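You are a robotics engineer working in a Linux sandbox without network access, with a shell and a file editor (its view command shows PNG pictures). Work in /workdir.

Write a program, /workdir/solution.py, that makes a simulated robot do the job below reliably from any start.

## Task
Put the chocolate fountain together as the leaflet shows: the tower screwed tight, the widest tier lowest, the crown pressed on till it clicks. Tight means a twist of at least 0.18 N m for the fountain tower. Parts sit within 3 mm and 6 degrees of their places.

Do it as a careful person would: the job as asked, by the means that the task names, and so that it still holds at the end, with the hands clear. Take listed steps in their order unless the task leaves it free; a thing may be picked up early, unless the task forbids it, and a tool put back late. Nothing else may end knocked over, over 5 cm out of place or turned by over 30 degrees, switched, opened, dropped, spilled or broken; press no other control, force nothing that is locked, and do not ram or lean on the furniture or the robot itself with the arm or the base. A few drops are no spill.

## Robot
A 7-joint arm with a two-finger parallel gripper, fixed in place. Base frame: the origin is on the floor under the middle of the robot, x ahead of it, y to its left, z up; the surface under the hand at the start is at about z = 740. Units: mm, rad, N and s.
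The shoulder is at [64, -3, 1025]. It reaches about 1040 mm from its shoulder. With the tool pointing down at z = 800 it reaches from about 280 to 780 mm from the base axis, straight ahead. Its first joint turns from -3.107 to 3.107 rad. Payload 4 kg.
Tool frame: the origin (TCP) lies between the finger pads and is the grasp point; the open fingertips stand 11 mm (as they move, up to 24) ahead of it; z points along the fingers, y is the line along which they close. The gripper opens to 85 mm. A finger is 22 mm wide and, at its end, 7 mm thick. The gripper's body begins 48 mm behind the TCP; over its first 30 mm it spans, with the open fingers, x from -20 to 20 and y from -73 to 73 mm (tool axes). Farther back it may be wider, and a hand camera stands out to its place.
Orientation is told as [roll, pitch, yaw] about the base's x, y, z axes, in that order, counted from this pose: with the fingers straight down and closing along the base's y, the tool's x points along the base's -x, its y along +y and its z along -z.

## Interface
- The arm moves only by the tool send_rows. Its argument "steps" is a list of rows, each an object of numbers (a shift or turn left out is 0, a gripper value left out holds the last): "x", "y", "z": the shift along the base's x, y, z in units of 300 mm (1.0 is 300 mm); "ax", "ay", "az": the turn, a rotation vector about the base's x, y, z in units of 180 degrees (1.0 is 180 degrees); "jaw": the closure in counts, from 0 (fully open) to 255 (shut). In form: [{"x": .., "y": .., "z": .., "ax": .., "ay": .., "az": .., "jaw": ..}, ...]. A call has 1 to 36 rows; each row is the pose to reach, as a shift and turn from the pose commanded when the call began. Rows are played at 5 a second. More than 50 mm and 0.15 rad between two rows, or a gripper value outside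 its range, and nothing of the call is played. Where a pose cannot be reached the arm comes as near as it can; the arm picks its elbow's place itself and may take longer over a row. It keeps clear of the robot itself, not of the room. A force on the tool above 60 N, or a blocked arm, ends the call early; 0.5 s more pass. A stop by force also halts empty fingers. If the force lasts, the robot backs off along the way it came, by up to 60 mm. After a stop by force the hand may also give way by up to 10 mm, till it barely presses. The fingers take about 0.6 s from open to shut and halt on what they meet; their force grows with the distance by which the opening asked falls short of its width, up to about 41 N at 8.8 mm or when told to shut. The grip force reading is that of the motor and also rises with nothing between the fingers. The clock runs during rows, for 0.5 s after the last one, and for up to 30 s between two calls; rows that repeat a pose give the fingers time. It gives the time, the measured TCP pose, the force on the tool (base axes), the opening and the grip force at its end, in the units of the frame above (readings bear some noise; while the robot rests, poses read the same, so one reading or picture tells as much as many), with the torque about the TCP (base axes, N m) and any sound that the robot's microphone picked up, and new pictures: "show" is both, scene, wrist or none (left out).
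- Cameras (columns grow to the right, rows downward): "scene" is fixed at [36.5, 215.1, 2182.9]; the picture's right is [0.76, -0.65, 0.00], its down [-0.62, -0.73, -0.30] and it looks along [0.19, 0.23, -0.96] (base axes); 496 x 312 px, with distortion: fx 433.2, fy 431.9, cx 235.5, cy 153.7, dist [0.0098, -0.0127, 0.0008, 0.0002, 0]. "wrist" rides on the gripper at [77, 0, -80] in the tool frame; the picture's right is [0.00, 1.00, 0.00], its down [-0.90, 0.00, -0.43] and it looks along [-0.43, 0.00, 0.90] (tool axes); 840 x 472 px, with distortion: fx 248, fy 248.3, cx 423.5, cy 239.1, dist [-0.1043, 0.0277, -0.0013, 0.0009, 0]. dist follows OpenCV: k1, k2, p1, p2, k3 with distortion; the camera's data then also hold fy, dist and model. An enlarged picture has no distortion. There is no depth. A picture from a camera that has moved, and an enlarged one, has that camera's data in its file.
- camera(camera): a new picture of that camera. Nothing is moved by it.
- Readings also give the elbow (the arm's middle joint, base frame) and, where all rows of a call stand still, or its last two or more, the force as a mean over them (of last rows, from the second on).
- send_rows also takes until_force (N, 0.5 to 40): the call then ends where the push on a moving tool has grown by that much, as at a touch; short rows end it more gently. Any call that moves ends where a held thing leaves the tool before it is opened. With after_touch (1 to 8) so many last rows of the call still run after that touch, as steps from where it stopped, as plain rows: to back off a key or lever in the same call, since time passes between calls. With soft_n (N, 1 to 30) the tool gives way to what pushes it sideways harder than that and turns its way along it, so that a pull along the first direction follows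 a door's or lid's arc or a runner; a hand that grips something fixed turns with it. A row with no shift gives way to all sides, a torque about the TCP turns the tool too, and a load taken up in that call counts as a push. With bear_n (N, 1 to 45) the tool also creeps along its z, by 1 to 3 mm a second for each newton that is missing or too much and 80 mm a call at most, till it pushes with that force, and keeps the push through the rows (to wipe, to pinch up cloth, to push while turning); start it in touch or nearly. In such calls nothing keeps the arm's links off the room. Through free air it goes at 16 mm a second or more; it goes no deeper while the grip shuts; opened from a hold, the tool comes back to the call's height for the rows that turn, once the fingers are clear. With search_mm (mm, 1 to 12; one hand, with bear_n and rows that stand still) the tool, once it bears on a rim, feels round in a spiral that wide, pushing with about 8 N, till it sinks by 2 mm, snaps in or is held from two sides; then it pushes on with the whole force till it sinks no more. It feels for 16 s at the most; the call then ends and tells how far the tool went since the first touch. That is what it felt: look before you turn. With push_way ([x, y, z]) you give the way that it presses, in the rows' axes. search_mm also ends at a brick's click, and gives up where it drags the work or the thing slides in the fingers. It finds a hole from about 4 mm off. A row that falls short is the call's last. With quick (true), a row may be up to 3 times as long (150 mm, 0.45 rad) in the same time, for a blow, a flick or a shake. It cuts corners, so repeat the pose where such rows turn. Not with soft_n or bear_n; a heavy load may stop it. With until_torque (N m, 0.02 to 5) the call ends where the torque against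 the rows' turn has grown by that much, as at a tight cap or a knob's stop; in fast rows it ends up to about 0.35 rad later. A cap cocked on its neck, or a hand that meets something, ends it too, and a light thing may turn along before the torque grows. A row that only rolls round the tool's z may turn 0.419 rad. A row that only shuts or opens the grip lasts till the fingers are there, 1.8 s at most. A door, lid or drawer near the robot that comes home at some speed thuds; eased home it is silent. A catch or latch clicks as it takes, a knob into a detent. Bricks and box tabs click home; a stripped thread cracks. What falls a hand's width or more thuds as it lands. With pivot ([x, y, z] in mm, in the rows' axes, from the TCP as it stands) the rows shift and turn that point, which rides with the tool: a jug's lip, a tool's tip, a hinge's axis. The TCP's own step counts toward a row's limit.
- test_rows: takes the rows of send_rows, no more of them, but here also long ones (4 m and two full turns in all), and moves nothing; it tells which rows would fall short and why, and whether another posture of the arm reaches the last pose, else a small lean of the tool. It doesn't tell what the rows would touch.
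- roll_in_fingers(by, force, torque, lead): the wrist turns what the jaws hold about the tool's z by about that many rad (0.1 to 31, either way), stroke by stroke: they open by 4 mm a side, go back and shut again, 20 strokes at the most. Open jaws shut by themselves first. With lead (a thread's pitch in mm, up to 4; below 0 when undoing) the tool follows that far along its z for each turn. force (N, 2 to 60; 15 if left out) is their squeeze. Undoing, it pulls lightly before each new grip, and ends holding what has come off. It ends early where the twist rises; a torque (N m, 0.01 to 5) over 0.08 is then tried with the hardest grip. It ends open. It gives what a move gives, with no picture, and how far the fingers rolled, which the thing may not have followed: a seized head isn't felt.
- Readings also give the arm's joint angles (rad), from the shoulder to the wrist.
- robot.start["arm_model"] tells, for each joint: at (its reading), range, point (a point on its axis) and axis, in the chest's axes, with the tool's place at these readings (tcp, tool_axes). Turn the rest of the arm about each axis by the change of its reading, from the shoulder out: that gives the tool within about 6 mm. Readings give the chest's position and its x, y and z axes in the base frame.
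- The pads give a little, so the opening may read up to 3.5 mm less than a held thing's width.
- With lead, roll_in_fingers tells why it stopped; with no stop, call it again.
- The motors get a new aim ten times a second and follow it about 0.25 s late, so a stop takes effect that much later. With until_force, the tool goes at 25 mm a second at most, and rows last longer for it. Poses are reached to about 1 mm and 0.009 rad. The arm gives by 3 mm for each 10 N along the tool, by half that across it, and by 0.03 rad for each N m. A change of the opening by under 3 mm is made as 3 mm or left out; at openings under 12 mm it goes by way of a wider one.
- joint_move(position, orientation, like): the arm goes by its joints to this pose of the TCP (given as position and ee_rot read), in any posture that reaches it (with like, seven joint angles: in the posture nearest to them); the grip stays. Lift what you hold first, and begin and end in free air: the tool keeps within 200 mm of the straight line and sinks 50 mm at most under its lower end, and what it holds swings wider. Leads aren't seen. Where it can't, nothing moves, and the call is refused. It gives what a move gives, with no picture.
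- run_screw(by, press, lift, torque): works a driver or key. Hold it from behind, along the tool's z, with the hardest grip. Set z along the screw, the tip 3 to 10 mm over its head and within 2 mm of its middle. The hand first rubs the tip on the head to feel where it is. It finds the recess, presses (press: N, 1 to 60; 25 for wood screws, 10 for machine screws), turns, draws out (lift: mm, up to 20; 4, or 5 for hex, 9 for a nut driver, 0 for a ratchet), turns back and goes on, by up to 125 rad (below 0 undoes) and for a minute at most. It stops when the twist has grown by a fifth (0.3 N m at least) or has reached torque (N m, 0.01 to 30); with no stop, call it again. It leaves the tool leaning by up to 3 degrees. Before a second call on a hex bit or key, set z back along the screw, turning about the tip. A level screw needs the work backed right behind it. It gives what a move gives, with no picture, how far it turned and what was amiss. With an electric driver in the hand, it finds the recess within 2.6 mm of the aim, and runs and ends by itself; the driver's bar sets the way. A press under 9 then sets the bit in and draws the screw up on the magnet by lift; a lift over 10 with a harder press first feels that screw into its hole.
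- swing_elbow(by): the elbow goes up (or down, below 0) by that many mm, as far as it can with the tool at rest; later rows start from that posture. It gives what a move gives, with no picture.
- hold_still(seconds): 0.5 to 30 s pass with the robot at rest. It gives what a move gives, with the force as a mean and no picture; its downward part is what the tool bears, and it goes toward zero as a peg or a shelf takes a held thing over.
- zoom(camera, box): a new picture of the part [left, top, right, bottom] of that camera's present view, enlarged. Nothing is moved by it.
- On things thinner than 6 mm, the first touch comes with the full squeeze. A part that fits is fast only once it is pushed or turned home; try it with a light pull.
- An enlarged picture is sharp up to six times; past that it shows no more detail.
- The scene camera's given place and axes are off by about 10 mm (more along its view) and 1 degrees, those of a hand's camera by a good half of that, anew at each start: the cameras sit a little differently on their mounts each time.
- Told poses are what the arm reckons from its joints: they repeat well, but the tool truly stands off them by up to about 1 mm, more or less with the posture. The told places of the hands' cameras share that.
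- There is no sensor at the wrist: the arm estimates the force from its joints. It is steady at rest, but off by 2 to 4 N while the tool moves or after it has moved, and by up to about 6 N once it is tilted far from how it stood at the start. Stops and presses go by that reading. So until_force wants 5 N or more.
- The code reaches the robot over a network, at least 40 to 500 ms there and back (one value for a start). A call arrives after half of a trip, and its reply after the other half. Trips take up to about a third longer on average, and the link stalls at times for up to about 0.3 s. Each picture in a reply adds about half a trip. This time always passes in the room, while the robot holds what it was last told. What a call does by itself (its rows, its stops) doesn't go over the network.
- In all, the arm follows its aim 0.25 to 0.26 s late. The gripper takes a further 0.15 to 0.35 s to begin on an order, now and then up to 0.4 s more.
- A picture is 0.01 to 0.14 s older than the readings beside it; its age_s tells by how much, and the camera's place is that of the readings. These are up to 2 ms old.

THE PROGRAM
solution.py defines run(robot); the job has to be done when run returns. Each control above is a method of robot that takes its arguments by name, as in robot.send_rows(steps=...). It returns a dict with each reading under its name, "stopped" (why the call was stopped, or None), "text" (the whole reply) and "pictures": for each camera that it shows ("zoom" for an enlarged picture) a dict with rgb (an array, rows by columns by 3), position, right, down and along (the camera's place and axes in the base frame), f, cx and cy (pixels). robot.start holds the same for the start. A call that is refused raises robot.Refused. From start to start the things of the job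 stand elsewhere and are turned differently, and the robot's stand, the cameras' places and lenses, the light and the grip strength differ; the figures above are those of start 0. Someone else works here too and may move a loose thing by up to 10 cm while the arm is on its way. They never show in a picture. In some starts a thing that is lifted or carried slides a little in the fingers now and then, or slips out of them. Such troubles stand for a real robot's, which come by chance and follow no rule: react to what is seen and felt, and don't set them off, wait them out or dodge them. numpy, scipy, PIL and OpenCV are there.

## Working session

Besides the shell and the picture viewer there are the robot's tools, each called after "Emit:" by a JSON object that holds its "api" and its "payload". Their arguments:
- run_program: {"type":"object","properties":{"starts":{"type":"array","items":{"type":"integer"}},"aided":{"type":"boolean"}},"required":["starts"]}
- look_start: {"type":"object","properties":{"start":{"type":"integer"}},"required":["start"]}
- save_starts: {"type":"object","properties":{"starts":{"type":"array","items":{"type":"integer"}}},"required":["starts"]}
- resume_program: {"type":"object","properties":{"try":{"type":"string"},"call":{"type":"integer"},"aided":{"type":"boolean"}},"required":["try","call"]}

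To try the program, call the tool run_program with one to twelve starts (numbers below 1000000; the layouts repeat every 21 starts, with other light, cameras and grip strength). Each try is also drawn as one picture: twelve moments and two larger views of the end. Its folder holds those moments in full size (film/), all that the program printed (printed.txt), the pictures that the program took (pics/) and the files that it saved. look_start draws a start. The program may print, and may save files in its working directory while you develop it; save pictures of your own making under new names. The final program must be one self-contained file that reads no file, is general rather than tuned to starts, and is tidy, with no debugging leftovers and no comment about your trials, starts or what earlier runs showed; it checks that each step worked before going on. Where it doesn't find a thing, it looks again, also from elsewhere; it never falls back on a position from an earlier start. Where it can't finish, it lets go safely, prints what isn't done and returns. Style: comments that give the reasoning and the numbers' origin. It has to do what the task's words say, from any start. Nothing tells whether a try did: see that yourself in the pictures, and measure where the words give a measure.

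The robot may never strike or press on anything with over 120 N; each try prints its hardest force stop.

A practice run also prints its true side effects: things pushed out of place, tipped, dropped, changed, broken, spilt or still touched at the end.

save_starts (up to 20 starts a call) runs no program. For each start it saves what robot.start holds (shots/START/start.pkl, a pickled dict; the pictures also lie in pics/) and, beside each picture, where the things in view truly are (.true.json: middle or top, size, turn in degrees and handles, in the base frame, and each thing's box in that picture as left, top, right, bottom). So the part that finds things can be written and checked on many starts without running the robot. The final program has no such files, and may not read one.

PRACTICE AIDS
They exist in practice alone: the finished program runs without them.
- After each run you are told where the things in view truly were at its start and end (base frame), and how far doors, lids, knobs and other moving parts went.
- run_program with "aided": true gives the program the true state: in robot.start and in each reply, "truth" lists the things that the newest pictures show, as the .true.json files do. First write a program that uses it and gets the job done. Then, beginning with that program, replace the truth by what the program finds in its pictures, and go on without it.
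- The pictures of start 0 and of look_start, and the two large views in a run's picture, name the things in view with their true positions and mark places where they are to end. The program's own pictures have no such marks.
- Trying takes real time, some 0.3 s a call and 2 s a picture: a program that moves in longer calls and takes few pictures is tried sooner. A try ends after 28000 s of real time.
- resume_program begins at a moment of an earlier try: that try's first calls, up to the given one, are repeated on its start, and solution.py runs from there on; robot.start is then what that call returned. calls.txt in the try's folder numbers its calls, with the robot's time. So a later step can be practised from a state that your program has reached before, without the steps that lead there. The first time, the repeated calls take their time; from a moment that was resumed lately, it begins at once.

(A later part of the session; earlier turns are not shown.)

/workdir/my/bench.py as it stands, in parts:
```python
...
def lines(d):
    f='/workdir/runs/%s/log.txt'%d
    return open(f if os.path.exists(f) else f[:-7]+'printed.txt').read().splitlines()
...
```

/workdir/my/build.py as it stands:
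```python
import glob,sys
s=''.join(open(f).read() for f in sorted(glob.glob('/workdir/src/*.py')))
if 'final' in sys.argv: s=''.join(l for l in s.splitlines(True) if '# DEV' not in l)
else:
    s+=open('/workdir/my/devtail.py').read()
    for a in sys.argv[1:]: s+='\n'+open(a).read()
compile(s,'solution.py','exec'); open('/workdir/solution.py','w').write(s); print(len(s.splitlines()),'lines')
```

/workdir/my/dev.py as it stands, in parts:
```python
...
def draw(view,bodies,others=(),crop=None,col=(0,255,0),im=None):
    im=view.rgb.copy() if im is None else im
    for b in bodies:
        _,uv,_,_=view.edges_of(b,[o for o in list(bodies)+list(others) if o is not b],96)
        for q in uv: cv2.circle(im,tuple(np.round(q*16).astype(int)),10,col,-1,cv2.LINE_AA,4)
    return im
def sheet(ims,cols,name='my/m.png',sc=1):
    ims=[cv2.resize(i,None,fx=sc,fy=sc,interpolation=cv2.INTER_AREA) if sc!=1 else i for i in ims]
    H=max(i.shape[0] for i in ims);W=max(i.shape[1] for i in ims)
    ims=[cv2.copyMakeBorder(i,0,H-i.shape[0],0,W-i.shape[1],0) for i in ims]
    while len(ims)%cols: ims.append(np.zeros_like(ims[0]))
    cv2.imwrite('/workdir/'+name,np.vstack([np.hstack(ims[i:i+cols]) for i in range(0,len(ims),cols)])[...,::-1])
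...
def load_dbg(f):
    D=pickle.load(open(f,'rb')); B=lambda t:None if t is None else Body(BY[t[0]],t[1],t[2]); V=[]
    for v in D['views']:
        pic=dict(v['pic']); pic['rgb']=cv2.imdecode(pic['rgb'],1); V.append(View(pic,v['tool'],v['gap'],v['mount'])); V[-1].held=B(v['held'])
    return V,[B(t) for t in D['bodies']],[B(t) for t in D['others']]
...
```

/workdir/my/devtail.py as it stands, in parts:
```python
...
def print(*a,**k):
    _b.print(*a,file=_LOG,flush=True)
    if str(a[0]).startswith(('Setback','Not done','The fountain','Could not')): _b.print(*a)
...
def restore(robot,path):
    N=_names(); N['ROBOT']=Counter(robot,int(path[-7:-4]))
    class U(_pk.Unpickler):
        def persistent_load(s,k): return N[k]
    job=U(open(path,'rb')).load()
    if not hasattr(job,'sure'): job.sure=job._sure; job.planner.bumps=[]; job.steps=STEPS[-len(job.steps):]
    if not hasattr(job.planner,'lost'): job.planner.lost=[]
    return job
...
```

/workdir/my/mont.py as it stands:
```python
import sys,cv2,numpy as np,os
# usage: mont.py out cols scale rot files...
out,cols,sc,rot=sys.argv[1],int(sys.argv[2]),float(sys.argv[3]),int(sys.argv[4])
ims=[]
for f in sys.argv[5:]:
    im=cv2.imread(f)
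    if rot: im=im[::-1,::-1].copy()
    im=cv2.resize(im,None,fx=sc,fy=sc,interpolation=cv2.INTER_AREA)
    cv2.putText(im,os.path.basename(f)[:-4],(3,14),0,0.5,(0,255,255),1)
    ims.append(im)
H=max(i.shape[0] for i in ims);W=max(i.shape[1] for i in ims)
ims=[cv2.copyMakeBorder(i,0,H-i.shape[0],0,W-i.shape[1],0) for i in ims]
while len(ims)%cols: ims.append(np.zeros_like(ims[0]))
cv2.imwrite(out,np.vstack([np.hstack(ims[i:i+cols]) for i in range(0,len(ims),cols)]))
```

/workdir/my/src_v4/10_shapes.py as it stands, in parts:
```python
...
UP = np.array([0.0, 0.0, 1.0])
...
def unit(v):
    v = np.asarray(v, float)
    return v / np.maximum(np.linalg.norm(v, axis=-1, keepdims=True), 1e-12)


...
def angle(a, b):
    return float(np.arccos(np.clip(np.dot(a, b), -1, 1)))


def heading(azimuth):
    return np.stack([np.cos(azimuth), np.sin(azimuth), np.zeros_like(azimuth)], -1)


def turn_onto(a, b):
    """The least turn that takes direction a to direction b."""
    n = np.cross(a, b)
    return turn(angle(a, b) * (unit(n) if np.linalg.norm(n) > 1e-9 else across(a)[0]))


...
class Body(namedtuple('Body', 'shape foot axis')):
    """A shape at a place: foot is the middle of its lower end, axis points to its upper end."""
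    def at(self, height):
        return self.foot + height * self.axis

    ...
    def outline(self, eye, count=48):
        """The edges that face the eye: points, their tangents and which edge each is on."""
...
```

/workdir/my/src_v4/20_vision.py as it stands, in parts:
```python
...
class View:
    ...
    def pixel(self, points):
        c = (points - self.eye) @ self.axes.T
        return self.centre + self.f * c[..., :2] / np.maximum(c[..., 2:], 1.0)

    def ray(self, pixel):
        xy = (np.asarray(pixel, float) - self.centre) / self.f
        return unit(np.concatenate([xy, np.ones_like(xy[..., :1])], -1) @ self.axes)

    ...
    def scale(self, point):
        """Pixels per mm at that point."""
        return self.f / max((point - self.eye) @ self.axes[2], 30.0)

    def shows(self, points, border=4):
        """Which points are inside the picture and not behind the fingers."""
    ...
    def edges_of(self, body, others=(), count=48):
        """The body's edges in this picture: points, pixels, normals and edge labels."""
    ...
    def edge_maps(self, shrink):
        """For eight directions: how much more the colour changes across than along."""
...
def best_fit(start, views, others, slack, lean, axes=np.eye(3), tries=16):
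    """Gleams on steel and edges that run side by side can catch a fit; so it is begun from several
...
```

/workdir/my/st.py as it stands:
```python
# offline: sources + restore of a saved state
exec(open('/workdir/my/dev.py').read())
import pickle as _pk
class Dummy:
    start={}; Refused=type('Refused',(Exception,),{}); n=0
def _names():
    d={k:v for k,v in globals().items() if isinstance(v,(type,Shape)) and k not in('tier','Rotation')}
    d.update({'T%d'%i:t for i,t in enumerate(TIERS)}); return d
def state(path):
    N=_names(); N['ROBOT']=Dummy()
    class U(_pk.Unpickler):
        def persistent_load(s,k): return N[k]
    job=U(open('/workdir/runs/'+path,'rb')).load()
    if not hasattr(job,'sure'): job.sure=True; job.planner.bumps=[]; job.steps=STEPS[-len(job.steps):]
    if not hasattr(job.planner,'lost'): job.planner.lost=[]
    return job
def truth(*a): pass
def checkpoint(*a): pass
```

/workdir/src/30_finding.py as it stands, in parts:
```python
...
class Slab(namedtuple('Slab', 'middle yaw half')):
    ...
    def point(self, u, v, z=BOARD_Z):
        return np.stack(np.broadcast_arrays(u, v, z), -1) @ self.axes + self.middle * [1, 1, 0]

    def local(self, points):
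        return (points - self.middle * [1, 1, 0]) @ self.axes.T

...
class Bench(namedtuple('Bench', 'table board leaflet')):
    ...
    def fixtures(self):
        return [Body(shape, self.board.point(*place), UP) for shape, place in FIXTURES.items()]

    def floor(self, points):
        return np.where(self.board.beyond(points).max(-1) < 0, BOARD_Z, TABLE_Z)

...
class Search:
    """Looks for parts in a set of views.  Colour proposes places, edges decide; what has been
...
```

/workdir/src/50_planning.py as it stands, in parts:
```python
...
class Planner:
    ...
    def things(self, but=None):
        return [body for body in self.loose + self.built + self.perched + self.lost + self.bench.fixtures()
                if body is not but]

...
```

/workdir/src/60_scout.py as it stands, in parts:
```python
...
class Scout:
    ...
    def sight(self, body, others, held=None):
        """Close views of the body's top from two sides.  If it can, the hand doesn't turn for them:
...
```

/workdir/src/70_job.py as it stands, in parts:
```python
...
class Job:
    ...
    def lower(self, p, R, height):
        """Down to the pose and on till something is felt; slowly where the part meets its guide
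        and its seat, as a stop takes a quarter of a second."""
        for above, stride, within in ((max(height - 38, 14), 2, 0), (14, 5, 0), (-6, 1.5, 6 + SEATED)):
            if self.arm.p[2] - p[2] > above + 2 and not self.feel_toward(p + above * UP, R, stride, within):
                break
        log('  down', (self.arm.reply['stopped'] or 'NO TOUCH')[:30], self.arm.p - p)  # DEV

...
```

Emit:
{"api": "resume_program", "payload": {"try": "032_start24", "call": 128, "aided": true}}

```text
start 24: the program crashed; ended at 267 s after 12 calls; force stops 0; side effects: none; picture: runs/033_start24/film.png
truly, at the start (base frame, mm): fountain motor middle [283.0, 304.0, 806.0], turned 136.0 degrees; fountain bowl middle [199.0, 646.0, 773.0], turned -45.0 degrees; sealing ring middle [347.0, 575.0, 763.0], turned -45.0 degrees; spiral auger middle [605.0, 310.0, 853.0], turned -45.0 degrees; widest tier middle [169.0, 453.0, 770.0], turned -45.0 degrees; spacer sleeve middle [698.0, 150.0, 758.0], turned 98.0 degrees; wide tier middle [460.0, 250.0, 769.0], turned -126.0 degrees; spacer sleeve middle [405.0, 407.0, 763.0], turned 2.0 degrees; narrow tier middle [50.0, 547.0, 768.0], turned -45.0 degrees; spacer sleeve middle [758.0, 241.0, 758.0], turned 34.0 degrees; narrowest tier middle [535.0, 120.0, 767.0], turned 141.0 degrees; fountain tower middle [332.0, 442.0, 772.0], turned -157.0 degrees; fountain crown middle [629.0, 192.0, 766.0], turned 129.0 degrees; fountain board middle [358.0, 395.0, 766.0], turned -45.0 degrees
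truly, at the end (base frame, mm): fountain motor middle [283.0, 304.0, 806.0], turned 136.0 degrees; fountain bowl middle [283.0, 305.0, 858.0], turned -89.0 degrees; sealing ring middle [319.0, 363.0, 861.0], turned -42.0 degrees; spiral auger middle [605.0, 310.0, 853.0], turned -45.0 degrees; widest tier middle [154.0, 447.0, 770.0], turned -43.0 degrees; spacer sleeve middle [698.0, 150.0, 758.0], turned 98.0 degrees; wide tier middle [460.0, 250.0, 769.0], turned -126.0 degrees; spacer sleeve middle [406.0, 404.0, 763.0], turned 2.0 degrees; narrow tier middle [50.0, 547.0, 768.0], turned -45.0 degrees; spacer sleeve middle [758.0, 241.0, 758.0], turned 34.0 degrees; narrowest tier middle [535.0, 120.0, 767.0], turned 141.0 degrees; fountain tower middle [338.0, 428.0, 771.0], turned -71.0 degrees; fountain crown middle [629.0, 192.0, 766.0], turned 129.0 degrees; fountain board middle [358.0, 395.0, 766.0], turned -45.0 degrees; fountain leaflet middle [478.0, 726.0, 873.0], turned -51.0 degrees
Setback: asked 44.5 gap 45.6 2.1
Setback: gap 45.6 2.2
Traceback (most recent call last):
  File "solution.py", line 1938, in run
    job.advance(job.steps[0])
    ~~~~~~~~~~~^^^^^^^^^^^^^^
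  File "solution.py", line 1783, in advance
    self.put_on(step)
    ~~~~~~~~~~~^^^^^^
  File "solution.py", line 1677, in put_on
    self.carry_to([self.seat(step)])
    ~~~~~~~~~~~~~^^^^^^^^^^^^^^^^^^^
  File "solution.py", line 1626, in carry_to
    planner.go(plan, self.grip.held)
    ~~~~~~~~~~^^^^^^^^^^^^^^^^^^^^^^
  File "solution.py", line 1227, in go
    self.arm.swing(q)
    ~~~~~~~~~~~~~~^^^
  File "solution.py", line 951, in swing
    raise Trouble('the arm fell short on its way (%s)' % self.reply['stopped'])
<run_path>.Trouble: the arm fell short on its way (the held thing left the tool; the commanded pose is now the measured one)
```

```bash
cd /workdir; cat runs/033_start24/log.txt | cut -c1-170; tail -14 runs/033_start24/calls.txt; ls runs/033_start24/dbg; python3 my/mont.py my/m.png 2 0.8 0 runs/033_start24/dbg/*.jpg
```

```text
grip sealing ring True 2.33 tilt 0.0 [ 0.    0.   23.26] open 66
  seen sealing ring foot [321.5 485.3 751.7] tilt 0.1 az -75 moved [ 0.05  0.09 -0.73] 0.99 0.99 0.84
    [dbg 001 take]
  seen sealing ring foot [321.4 485.3 751.8] tilt 0.2 az -46 moved [-0.11  0.    0.08] 0.99 0.99 0.84
    [dbg 002 take]
Setback: asked 44.5 gap 45.6 2.1
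  gap 45.6 2.1 [-0.3, -1.4, 0.7]
  lifted [ 2.    0.21 35.94]
Setback: gap 45.6 2.2
  held [-1.5  -0.57  1.57] [-0.17 -1.43 -0.  ] y 0.0 -0.0 0.97 0.97
    [dbg 003 held]
  route 1 [0.12 0.5  0.   0.48 0.04 0.79 0.16]
  NOTE 266.6 None the held thing left the tool; the commanded pose is now the measured one [ 315.9  365.1 1031.1] 53.5
  SWING [ 0.95  0.34  0.    1.49 -0.01  1.31 -1.96] [ 0.96  0.34  0.02  1.49 -0.02  1.31 -1.95] the held thing left the tool; the commanded pose is now the measured one
127 246.2 s joint_move
128 246.3 s zoom
129 249.4 s send_rows
130 251.6 s joint_move
131 253.8 s joint_move
132 254.0 s zoom
133 256.2 s send_rows
134 256.4 s zoom
135 258.8 s send_rows
136 260.0 s send_rows
137 261.2 s send_rows
138 263.4 s send_rows
139 263.6 s zoom
140 266.6 s joint_move
001_take.pkl
001_take0.jpg
002_take.pkl
002_take0.jpg
003_held.pkl
003_held0.jpg
```

View /workdir/my/m.png

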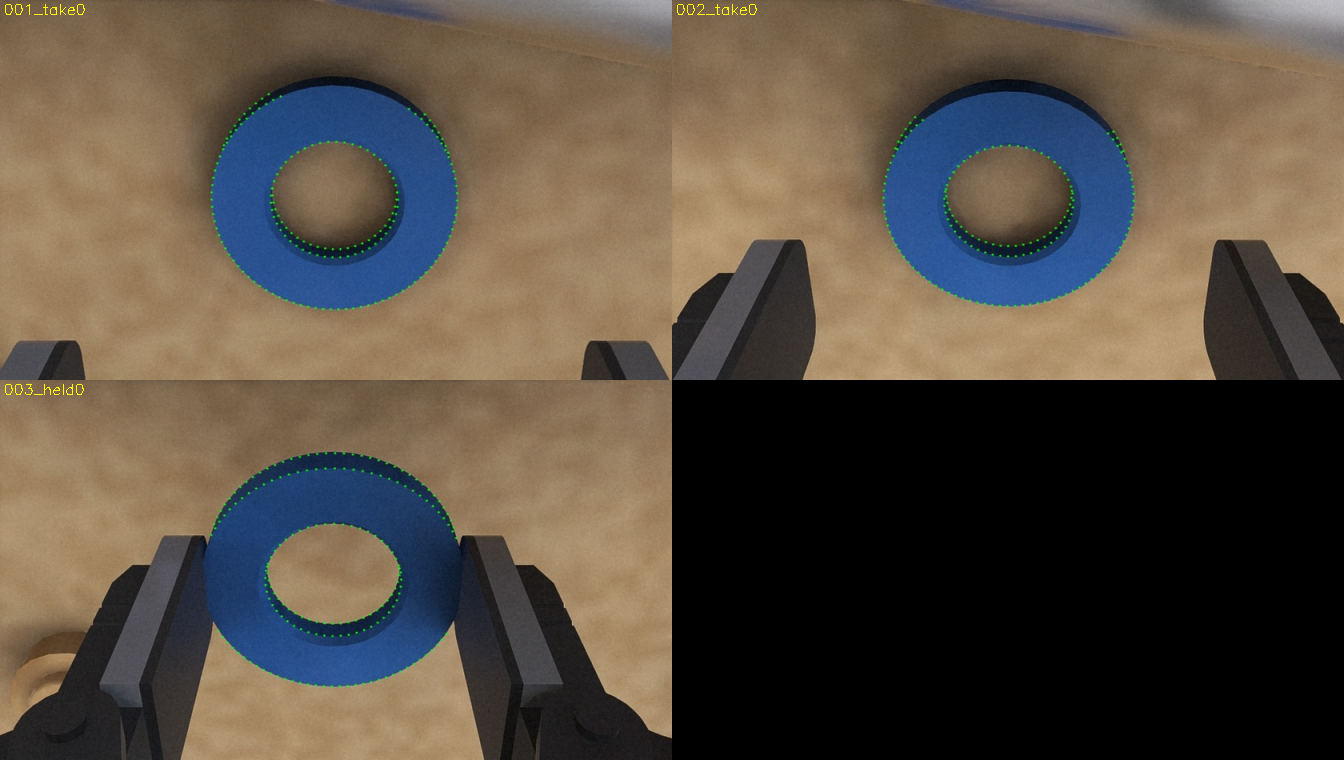

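```bash
cd /workdir; cat > my/x5.py <<'EOF'
def run(robot):
    job=restore(robot,open('/workdir/my/resume.txt').read().strip())
    arm=job.arm
    Job.holds=lambda self:self.grip is not None and 25<self.arm.gap<52
    mh=Job.measure_held
    def m(self,*a):
        print('Setback: gap',arm.gap,arm.reply['grip_force']); return mh(self,*a)
    Job.measure_held=m
    job.steps=job.steps[:1]
    job.run()
EOF
python3 my/build.py my/x5.py
```

```text
1933 lines
```

Emit:
{"api": "resume_program", "payload": {"try": "032_start24", "call": 128, "aided": true}}

```text
start 24: the program ran to its end; ended at 304 s after 36 calls; force stops 0; side effects: none; picture: runs/034_start24/film.png
truly, at the start (base frame, mm): fountain motor middle [283.0, 304.0, 806.0], turned 136.0 degrees; fountain bowl middle [199.0, 646.0, 773.0], turned -45.0 degrees; sealing ring middle [347.0, 575.0, 763.0], turned -45.0 degrees; spiral auger middle [605.0, 310.0, 853.0], turned -45.0 degrees; widest tier middle [169.0, 453.0, 770.0], turned -45.0 degrees; spacer sleeve middle [698.0, 150.0, 758.0], turned 98.0 degrees; wide tier middle [460.0, 250.0, 769.0], turned -126.0 degrees; spacer sleeve middle [405.0, 407.0, 763.0], turned 2.0 degrees; narrow tier middle [50.0, 547.0, 768.0], turned -45.0 degrees; spacer sleeve middle [758.0, 241.0, 758.0], turned 34.0 degrees; narrowest tier middle [535.0, 120.0, 767.0], turned 141.0 degrees; fountain tower middle [332.0, 442.0, 772.0], turned -157.0 degrees; fountain crown middle [629.0, 192.0, 766.0], turned 129.0 degrees; fountain board middle [358.0, 395.0, 766.0], turned -45.0 degrees
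truly, at the end (base frame, mm): fountain motor middle [283.0, 304.0, 806.0], turned 136.0 degrees; fountain bowl middle [283.0, 305.0, 858.0], turned -89.0 degrees; sealing ring middle [284.0, 294.0, 857.0], turned -61.0 degrees; spiral auger middle [605.0, 310.0, 853.0], turned -45.0 degrees; widest tier middle [154.0, 447.0, 770.0], turned -43.0 degrees; spacer sleeve middle [698.0, 150.0, 758.0], turned 98.0 degrees; wide tier middle [460.0, 250.0, 769.0], turned -126.0 degrees; spacer sleeve middle [406.0, 404.0, 763.0], turned 2.0 degrees; narrow tier middle [50.0, 547.0, 768.0], turned -45.0 degrees; spacer sleeve middle [758.0, 241.0, 758.0], turned 34.0 degrees; narrowest tier middle [535.0, 120.0, 767.0], turned 141.0 degrees; fountain tower middle [338.0, 428.0, 771.0], turned -71.0 degrees; fountain crown middle [629.0, 192.0, 766.0], turned 129.0 degrees; fountain board middle [358.0, 395.0, 766.0], turned -45.0 degrees
Setback: gap 36.1 32.1
Setback: gap 36.1 32.4
Setback: gap 35.6 31.4
Setback: gap 35.6 31.4
Setback: gap 35.6 32.1
The fountain is together.
```

```bash
cd /workdir; cat runs/034_start24/log.txt | grep -v dbg| cut -c1-170; ls runs/034_start24/dbg/*.jpg | tr '\n' ' '; python3 my/mont.py my/m.png 3 0.6 0 runs/034_start24/dbg/00[3-9]*.jpg runs/034_start24/dbg/01*.jpg
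```

```text
== checkpoint 128 sealing ring t=246 real 0
grip sealing ring True 2.33 tilt 0.0 [ 0.    0.   23.26] open 66
  seen sealing ring foot [321.4 485.3 751.8] tilt 0.1 az -66 moved [-0.09  0.01 -0.69] 0.99 0.99 0.84
  seen sealing ring foot [321.3 485.3 751.8] tilt 0.2 az -43 moved [-0.05  0.02 -0.01] 0.99 0.99 0.84
  gap 37.2 30.6 [-0.2, -1.2, 1.9]
  lifted [ 1.33 -0.15 36.79]
Setback: gap 36.1 32.1
  wider 0.52 0.56
  held [-2.88  0.87  3.3 ] [-0.15 -1.81  0.01] y 1.25 -0.01 0.52 0.47
  route 1 [0.12 0.5  0.01 0.47 0.05 0.78 0.23]
Setback: gap 36.1 32.4
  wider 0.5 0.62
  held [-14.15  -0.76  17.85] [ -2.68 -15.84   0.02] y 0.35 -0.05 0.62 0.55
Setback: gap 35.6 31.4
  held [-0.  0. -0.] [-0. -0. -0.] y 0.35 -0.05 0.62 0.53
  vantage 19.78 -35.15 0.0 54
  vantage -19.86 -34.69 0.0 54
  guide [ 0.23  0.22 -0.6 ] 0.9 0.9
Setback: gap 35.6 31.4
  held [-0.  0. -0.] [-0. -0. -0.] y 0.35 -0.05 0.62 0.53
  TRUTH fountain motor [283.0, 304.0, 806.0] [752.0, 860.0] tilt 0 yaw 136.0
  TRUTH sealing ring [284.0, 295.0, 922.0] [911.0, 934.0] tilt 18 yaw -63.0
  touch stopped in row 14: the force on the tool [-0.07  0.15  6.13] [0.1, 0.1, 1.3] [0.13, 0.19, 0.02]
  down stopped in row 14: the force o [-0.07  0.15  0.13]
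Setback: gap 35.6 32.1
  held [-0. -0. -0.] [ 0. -0.  0.] y 0.35 -0.05 0.67 0.53
  part off [-0.49  0.08 -0.45] tilt 0.26
  on stack [ 0.35 -7.45  3.18] 1.13 0.6 0.57 0.8
  TRUTH fountain motor [283.0, 304.0, 806.0] [752.0, 860.0] tilt 0 yaw 136.0
  TRUTH sealing ring [284.0, 294.0, 857.0] [837.0, 877.0] tilt 35 yaw -61.0
== checkpoint 164 end t=304 real 53
The fountain is together.
runs/034_start24/dbg/001_take0.jpg runs/034_start24/dbg/002_take0.jpg runs/034_start24/dbg/003_held0.jpg runs/034_start24/dbg/004_held0.jpg runs/034_start24/dbg/005_held0.jpg runs/034_start24/dbg/006_guide0.jpg runs/034_start24/dbg/006_guide1.jpg runs/034_start24/dbg/007_held0.jpg runs/034_start24/dbg/008_held0.jpg runs/034_start24/dbg/009_check0.jpg [ WARN:0@0.042] global loadsave.cpp:275 findDecoder imread_('runs/034_start24/dbg/01*.jpg'): can't open/read file: check file path/integrity
Traceback (most recent call last):
  File "/workdir/my/mont.py", line 8, in <module>
    im=cv2.resize(im,None,fx=sc,fy=sc,interpolation=cv2.INTER_AREA)
cv2.error: OpenCV(4.12.0) /io/opencv/modules/imgproc/src/resize.cpp:4208: error: (-215:Assertion failed) !ssize.empty() in function 'resize'
```

View /workdir/my/m.png

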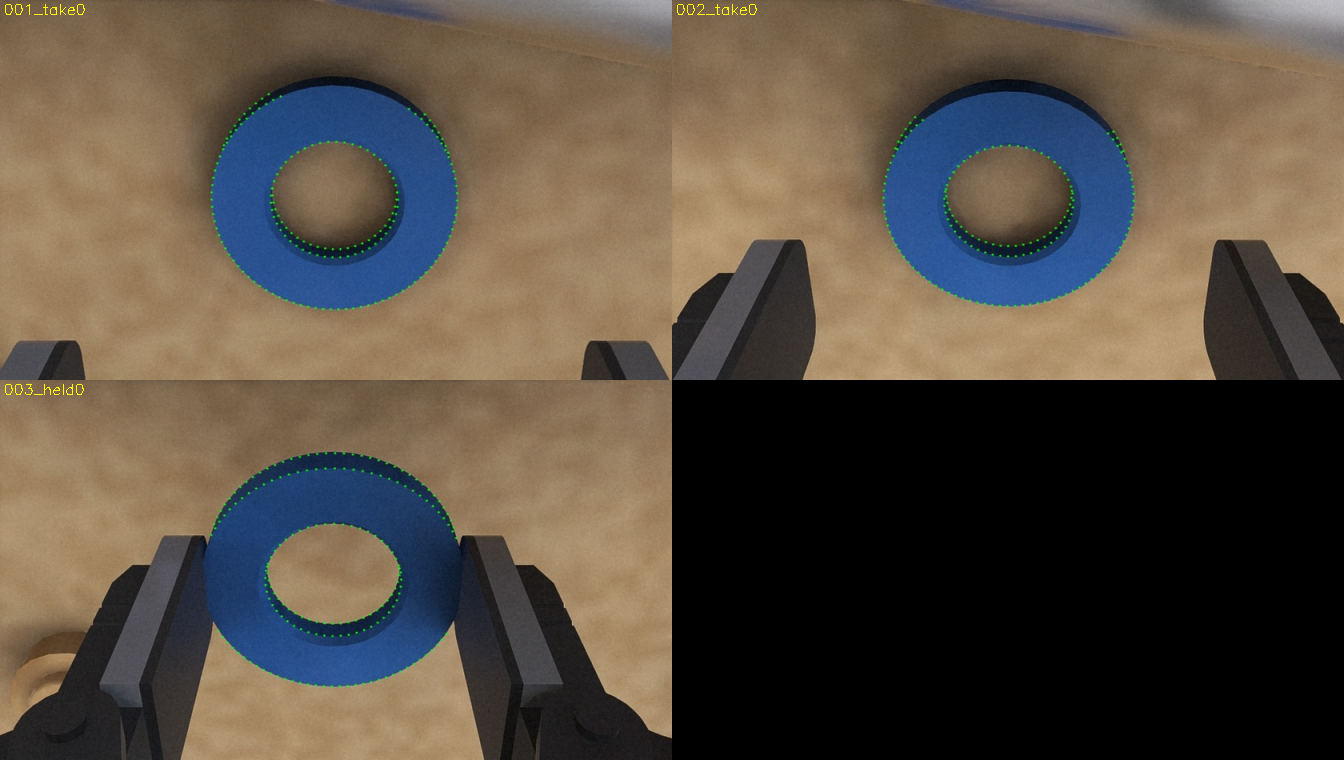

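```bash
cd /workdir; python3 my/mont.py my/m.png 3 0.55 0 runs/034_start24/dbg/00[3489]*.jpg runs/034_start24/dbg/006*.jpg
```

```text
(no output)
```

View /workdir/my/m.png

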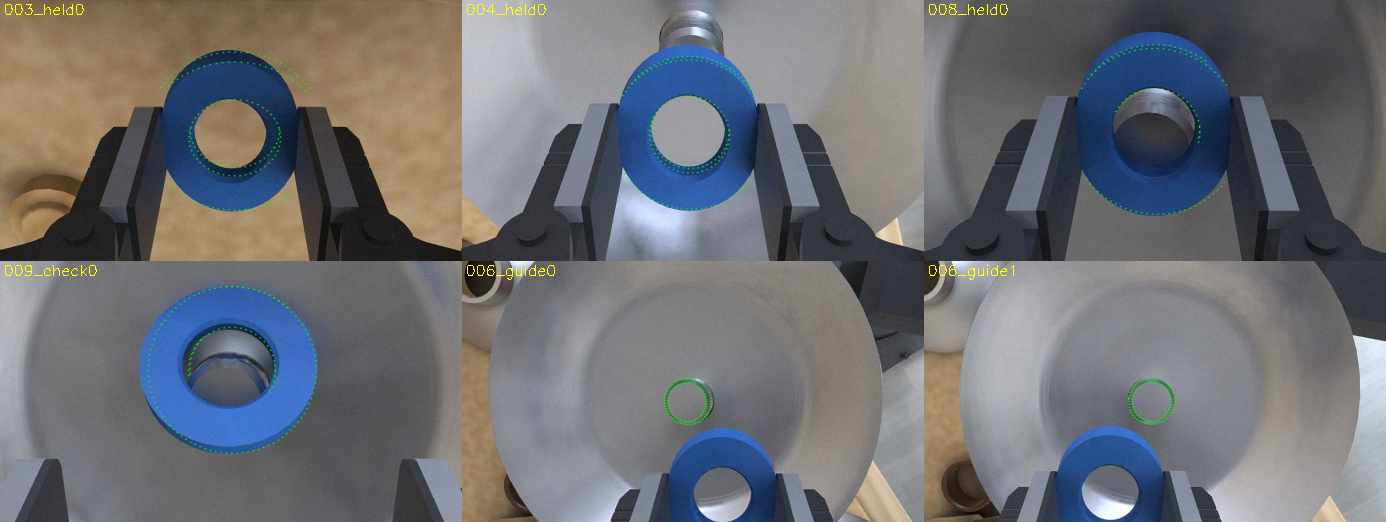

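```bash
cd /workdir; cat > my/rum.py <<'EOF'
from scipy.ndimage import minimum_filter

def resting_poses(shape, bench, things):
    """Middles and axes of all the ways in which a part may lie on the table or lean on the things.
    Let down at each place and in each direction, it stays where no small turn brings it lower."""
    step, table = min(6.0, shape.size / 6), bench.table
    pad = int(shape.size / step) + 2
    u, v = [np.arange(-half - pad * step, half + pad * step, step) for half in table.half]
    places = table.point(u[:, None], v)
    ground = bench.floor(places).astype(np.float32)
    for skin in (body.skin(step / 2) for body in things):
        cells = np.round((table.local(skin)[:, :2] - [u[0], v[0]]) / step).astype(int)
        np.maximum.at(ground, tuple(np.clip(cells, 0, np.array(ground.shape) - 1).T), skin[:, 2])
    n = int(shape.size / 4.5) + 1          # steps to a right angle, each moving the far edge by 7 mm
    tilt, azimuth = np.mgrid[:2 * n + 1, :4 * n] * np.pi / (2 * n)
    axes = heading(azimuth) * np.sin(tilt)[..., None] + UP * np.cos(tilt)[..., None]
    places = places[pad:-pad, pad:-pad]
    heights = np.zeros(axes.shape[:2] + places.shape[:2], np.float32)
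    skin = Body(shape, -UP * shape.height / 2, UP).skin(step)
    for k in np.ndindex(axes.shape[:2]):
        points = skin @ turn_onto(UP, axes[k]).T @ table.axes.T
        points = points[points[:, 2].argsort()]
        # Only the underside counts, and one point of it for every other cell is enough.
        points = points[np.unique(np.round(points[:, :2] / (2 * step)) @ [1, 1000], return_index=True)[1]]
        for (i, j), z in zip(np.round(points[:, :2] / step).astype(int) + pad, points[:, 2].tolist()):
            np.maximum(heights[k], ground[i:i + len(places), j:j + places.shape[1]] - z, out=heights[k])
    stable = heights < minimum_filter(heights, (3, 3, 1, 1), mode=['nearest', 'wrap', 'nearest', 'nearest']) + 0.5
    stable[[0, -1], 1:] = False            # straight up or down, the azimuth makes no difference
    t, a, i, j = np.nonzero(stable)
    return np.c_[places[i, j, :2], heights[stable]], axes[t, a]


def strange_edges(shape, middles, axes, view, known, count=32):
    """For many poses at once: the sum of the edges along the outline which the known bodies don't
    account for, and how many of its points are in sight."""
    shrink = int(np.clip(round(view.scale(middles.mean(0)) * min(3.0, shape.size / 12)), 1, 8))
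    maps = view.edge_maps(shrink).copy()
    depth = np.full(maps.shape[1:], np.inf, np.float32)
    last = np.array(depth.shape[::-1]) - 1
    for body in known:
        _, uv, normals, _ = view.edges_of(body, [other for other in known if other is not body], 400)
        x, y = np.clip(uv / shrink, 0, last).astype(int).T
        mask = np.zeros(maps.shape, np.uint8)
        mask[direction_bins(normals), y, x] = 1
        maps[maximum_filter(mask, 3, mode=['wrap', 'nearest', 'nearest']) > 0] = 0.0
        skin = body.skin(2.5)
        x, y = np.clip(view.pixel(skin) / shrink, 0, last).astype(int).T
        np.minimum.at(depth, (y, x), np.linalg.norm(skin - view.eye, axis=1))
    maps = maximum_filter(maps, (1, 3, 3))
    pixels = shrink * np.moveaxis(np.indices(depth.shape)[::-1], 0, -1).reshape(-1, 2)
    depth[~view.shows(view.eye + 300 * view.ray(pixels), 2 * shrink).reshape(depth.shape)] = 0
    # The outline depends only on the angle from which the axis is seen.
    body, outlines = Body(shape, -UP * shape.height / 2, UP), []
    for a in np.linspace(0.01, np.pi - 0.01, 25):
        points, tangents, _ = body.outline(450 * np.array([np.sin(a), 0, np.cos(a)]))
        outlines.append(np.stack([points, points + tangents])[:, np.linspace(0, len(points) - 1, count).astype(int)])
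    outlines, result = np.float32(outlines).reshape(25, -1, 3), []
    for middle, axis in zip(*(np.array_split(np.float32(x @ view.axes.T), len(axes) // 4000 + 1) for x in (middles - view.eye, axes))):
        cos = -(axis * middle).sum(1) / np.linalg.norm(middle, axis=1)
        side = np.float32(unit(np.cross(middle, axis)))
        c = middle[:, None] + outlines[np.round(np.arccos(np.clip(cos, -1, 1)) * 24 / np.pi).astype(int)] @ np.stack([np.cross(side, axis), side, axis], 1)
        uv = np.float32(view.f) * c[..., :2] / np.maximum(c[..., 2:], 1) + np.float32(view.centre)
        x, y = np.moveaxis(np.clip((uv[:, :count] / shrink).astype(int), 0, last), -1, 0)
        seen = np.linalg.norm(c[:, :count], axis=-1) < depth[y, x] + 8
        result.append(np.c_[(maps[(direction_bins(uv[:, count:] - uv[:, :count]) + 4) % 8, y, x] * seen).sum(1), seen.sum(1)])
    return np.vstack(result) / count

from scipy.ndimage import maximum_filter
def direction_bins(normals):
    return np.round(np.arctan2(normals[..., 1], normals[..., 0]) * 8 / np.pi).astype(int) % 8

def rummage(self, shape, T=None):
    t=time.time()
    middles, axes = resting_poses(shape, self.bench, self.known)
    print('  poses',len(axes),'%.1fs'%(time.time()-t))
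    total = np.zeros((len(axes), 2))
    for view in self.views:
        total += strange_edges(shape, middles, axes, view, self.known)
    merit = total[:, 0] / (total[:, 1] + 1)
    print('  scored %.1fs'%(time.time()-t))
    if T is not None:
        d=np.linalg.norm(middles-T[0],axis=1); e=np.abs(np.degrees(np.arccos(axes[:,2]))-T[1]); ok=(d<12)&(e<15)
        if ok.any(): i=np.flatnonzero(ok)[merit[ok].argmax()]; print('  true cand',ok.sum(),'d %.0f e %.0f merit %.2f n %.1f rank %d'%(d[i],e[i],merit[i],total[i,1],(merit>merit[i]).sum()))
        else: print('  no true cand')
    fits=[]
    for _ in range(10):
        i = merit.argmax(); m=merit[i]
        body = Body(shape, middles[i] - axes[i] * shape.height / 2, axes[i])
        merit[(np.linalg.norm(middles - middles[i], axis=1) < 15) & (axes @ axes[i] > 0.95)] = 0
        views = sorted(self.views, key=lambda view: -len(view.edges_of(body, self.known)[0]))[:4]
        fits.append(best_fit(body, views, self.known, (5, 5, 5), 0.1, tries=4))
        f=fits[-1]; print('   %.2f -> %.2f %.2f %.2f'%(m,f.merit,f.match,f.shown),f.body.middle.round(),'tilt %.0f'%np.degrees(angle(f.body.axis,UP)),'' if T is None else 'E%.0f'%np.linalg.norm(f.body.middle-T[0]))
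    print('  done %.1fs'%(time.time()-t))
    return max(fits,key=lambda f:f.merit)
EOF
cat > my/rb.py <<'EOF'
# rummage bench: rb.py RUN_start ...   uses the first full (3 round) survey after the last drop
exec(open('/workdir/my/bench.py').read())
if os.path.exists('/workdir/my/rum.py') and not hasattr(Search,'rummage'): exec(open('/workdir/my/rum.py').read()); Search.rummage=rummage
def case(d):
    L=lines(d); k=max(i for i,l in enumerate(L) if l.startswith('LANDED')); m=re.match(r'LANDED (.*?) \[(.*?)\] .* tilt (\d+)',L[k]); T=(np.array(eval(m[2])),int(m[3])); sh=SHAPES[m[1]]
    P=[]
    for l in L[k:]:
        m=re.search(r'dbg (\d+) survey',l)
        if m: P.append(m[1])
        m=re.match(r'== checkpoint (\d+)',l)
        if m and P: return sh,T,P,int(m[1])
if __name__=='__main__':
  for a in sys.argv[1:]:
    d,_,r=a.partition(':'); sh,T,P,n=case(d); p=P[int(r or -1)]
    V,B,_=load_dbg('/workdir/runs/%s/dbg/%s_survey.pkl'%(d,p)); pl=state('%s/state_%03d.pkl'%(d,n)).planner
    known=[b for b in B if not (b.shape is sh and np.linalg.norm(b.middle-T[0])<20)]+pl.bench.fixtures()[2:]
    print(d,sh.name,T,len(V),'views')
    S=Search(V,pl.bench,known); f=S.rummage(sh,T)
    sheet([draw(v,[f.body],known) for v in V],3,'my/r_%s.png'%d,0.6)
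EOF
python3 my/rb.py 032_start21:0 032_start25:0 032_start26:0
```

```text
032_start21 sealing ring (array([274., 556., 852.]), 22) 4 views
  poses 759411 0.4s
  scored 12.3s
  true cand 232 d 4 e 8 merit 0.46 n 2.2 rank 1
   0.47 -> 0.86 0.86 1.00 [274. 556. 853.] tilt 158 E1
   0.46 -> 0.86 0.86 1.00 [274. 556. 853.] tilt 22 E1
   0.46 -> 0.86 0.86 1.00 [274. 556. 853.] tilt 158 E1
   0.43 -> 0.46 0.46 0.96 [274. 555. 852.] tilt 172 E1
   0.42 -> 0.66 0.66 0.96 [274. 555. 852.] tilt 18 E1
   0.40 -> 0.33 0.45 1.00 [427. 620. 777.] tilt 74 E182
   0.39 -> 0.44 0.50 0.98 [274. 557. 850.] tilt 13 E3
   0.39 -> 0.36 0.39 1.00 [276. 553. 856.] tilt 153 E5
   0.38 -> 0.39 0.39 0.92 [276. 552. 850.] tilt 155 E5
   0.37 -> 0.86 0.86 1.00 [274. 556. 853.] tilt 158 E1
  done 18.0s
032_start25 bowl (array([304., 283., 812.]), 43) 4 views
  poses 2015250 6.9s
  scored 34.5s
  true cand 112 d 5 e 0 merit 0.38 n 1.9 rank 1
   0.38 -> 0.84 0.84 0.93 [405.  72. 835.] tilt 105 E235
   0.38 -> 0.72 0.72 0.98 [305. 283. 812.] tilt 43 E1
   0.38 -> 0.84 0.84 0.93 [433.  44. 834.] tilt 105 E272
   0.37 -> 0.30 0.36 0.78 [546. 536. 836.] tilt 107 E351
   0.37 -> 0.34 0.34 0.62 [604. 517. 837.] tilt 98 E381
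   0.37 -> 0.88 0.88 0.93 [418.  59. 835.] tilt 105 E252
   0.37 -> 0.54 0.54 0.94 [385.  96. 836.] tilt 104 E205
   0.36 -> 0.28 0.35 0.75 [557. 495. 831.] tilt 98 E331
   0.36 -> 0.32 0.39 0.84 [549. 530. 821.] tilt 137 E348
   0.35 -> 0.73 0.73 0.93 [375. 102. 835.] tilt 105 E196
  done 40.0s
032_start26 tower (array([193., 460., 888.]), 74) 4 views
  poses 4613485 4.3s
  scored 63.9s
  true cand 205 d 2 e 4 merit 0.42 n 2.2 rank 0
   0.42 -> 0.50 0.58 1.00 [193. 457. 888.] tilt 79 E3
   0.40 -> 0.44 0.51 1.00 [193. 458. 888.] tilt 100 E2
   0.39 -> 0.43 0.46 0.78 [421. 633. 793.] tilt 68 E301
   0.38 -> 0.48 0.48 0.76 [416. 646. 800.] tilt 68 E304
   0.36 -> 0.28 0.35 0.90 [325. 640. 760.] tilt 91 E257
   0.36 -> 0.30 0.32 1.00 [329. 636. 767.] tilt 91 E253
   0.36 -> 0.30 0.32 1.00 [360. 664. 770.] tilt 100 E289
   0.36 -> 0.26 0.26 1.00 [347. 648. 762.] tilt 90 E274
   0.35 -> 0.30 0.36 1.00 [194. 450. 894.] tilt 87 E11
   0.35 -> 0.36 0.36 1.00 [181. 534. 851.] tilt 173 E84
  done 72.3s
```

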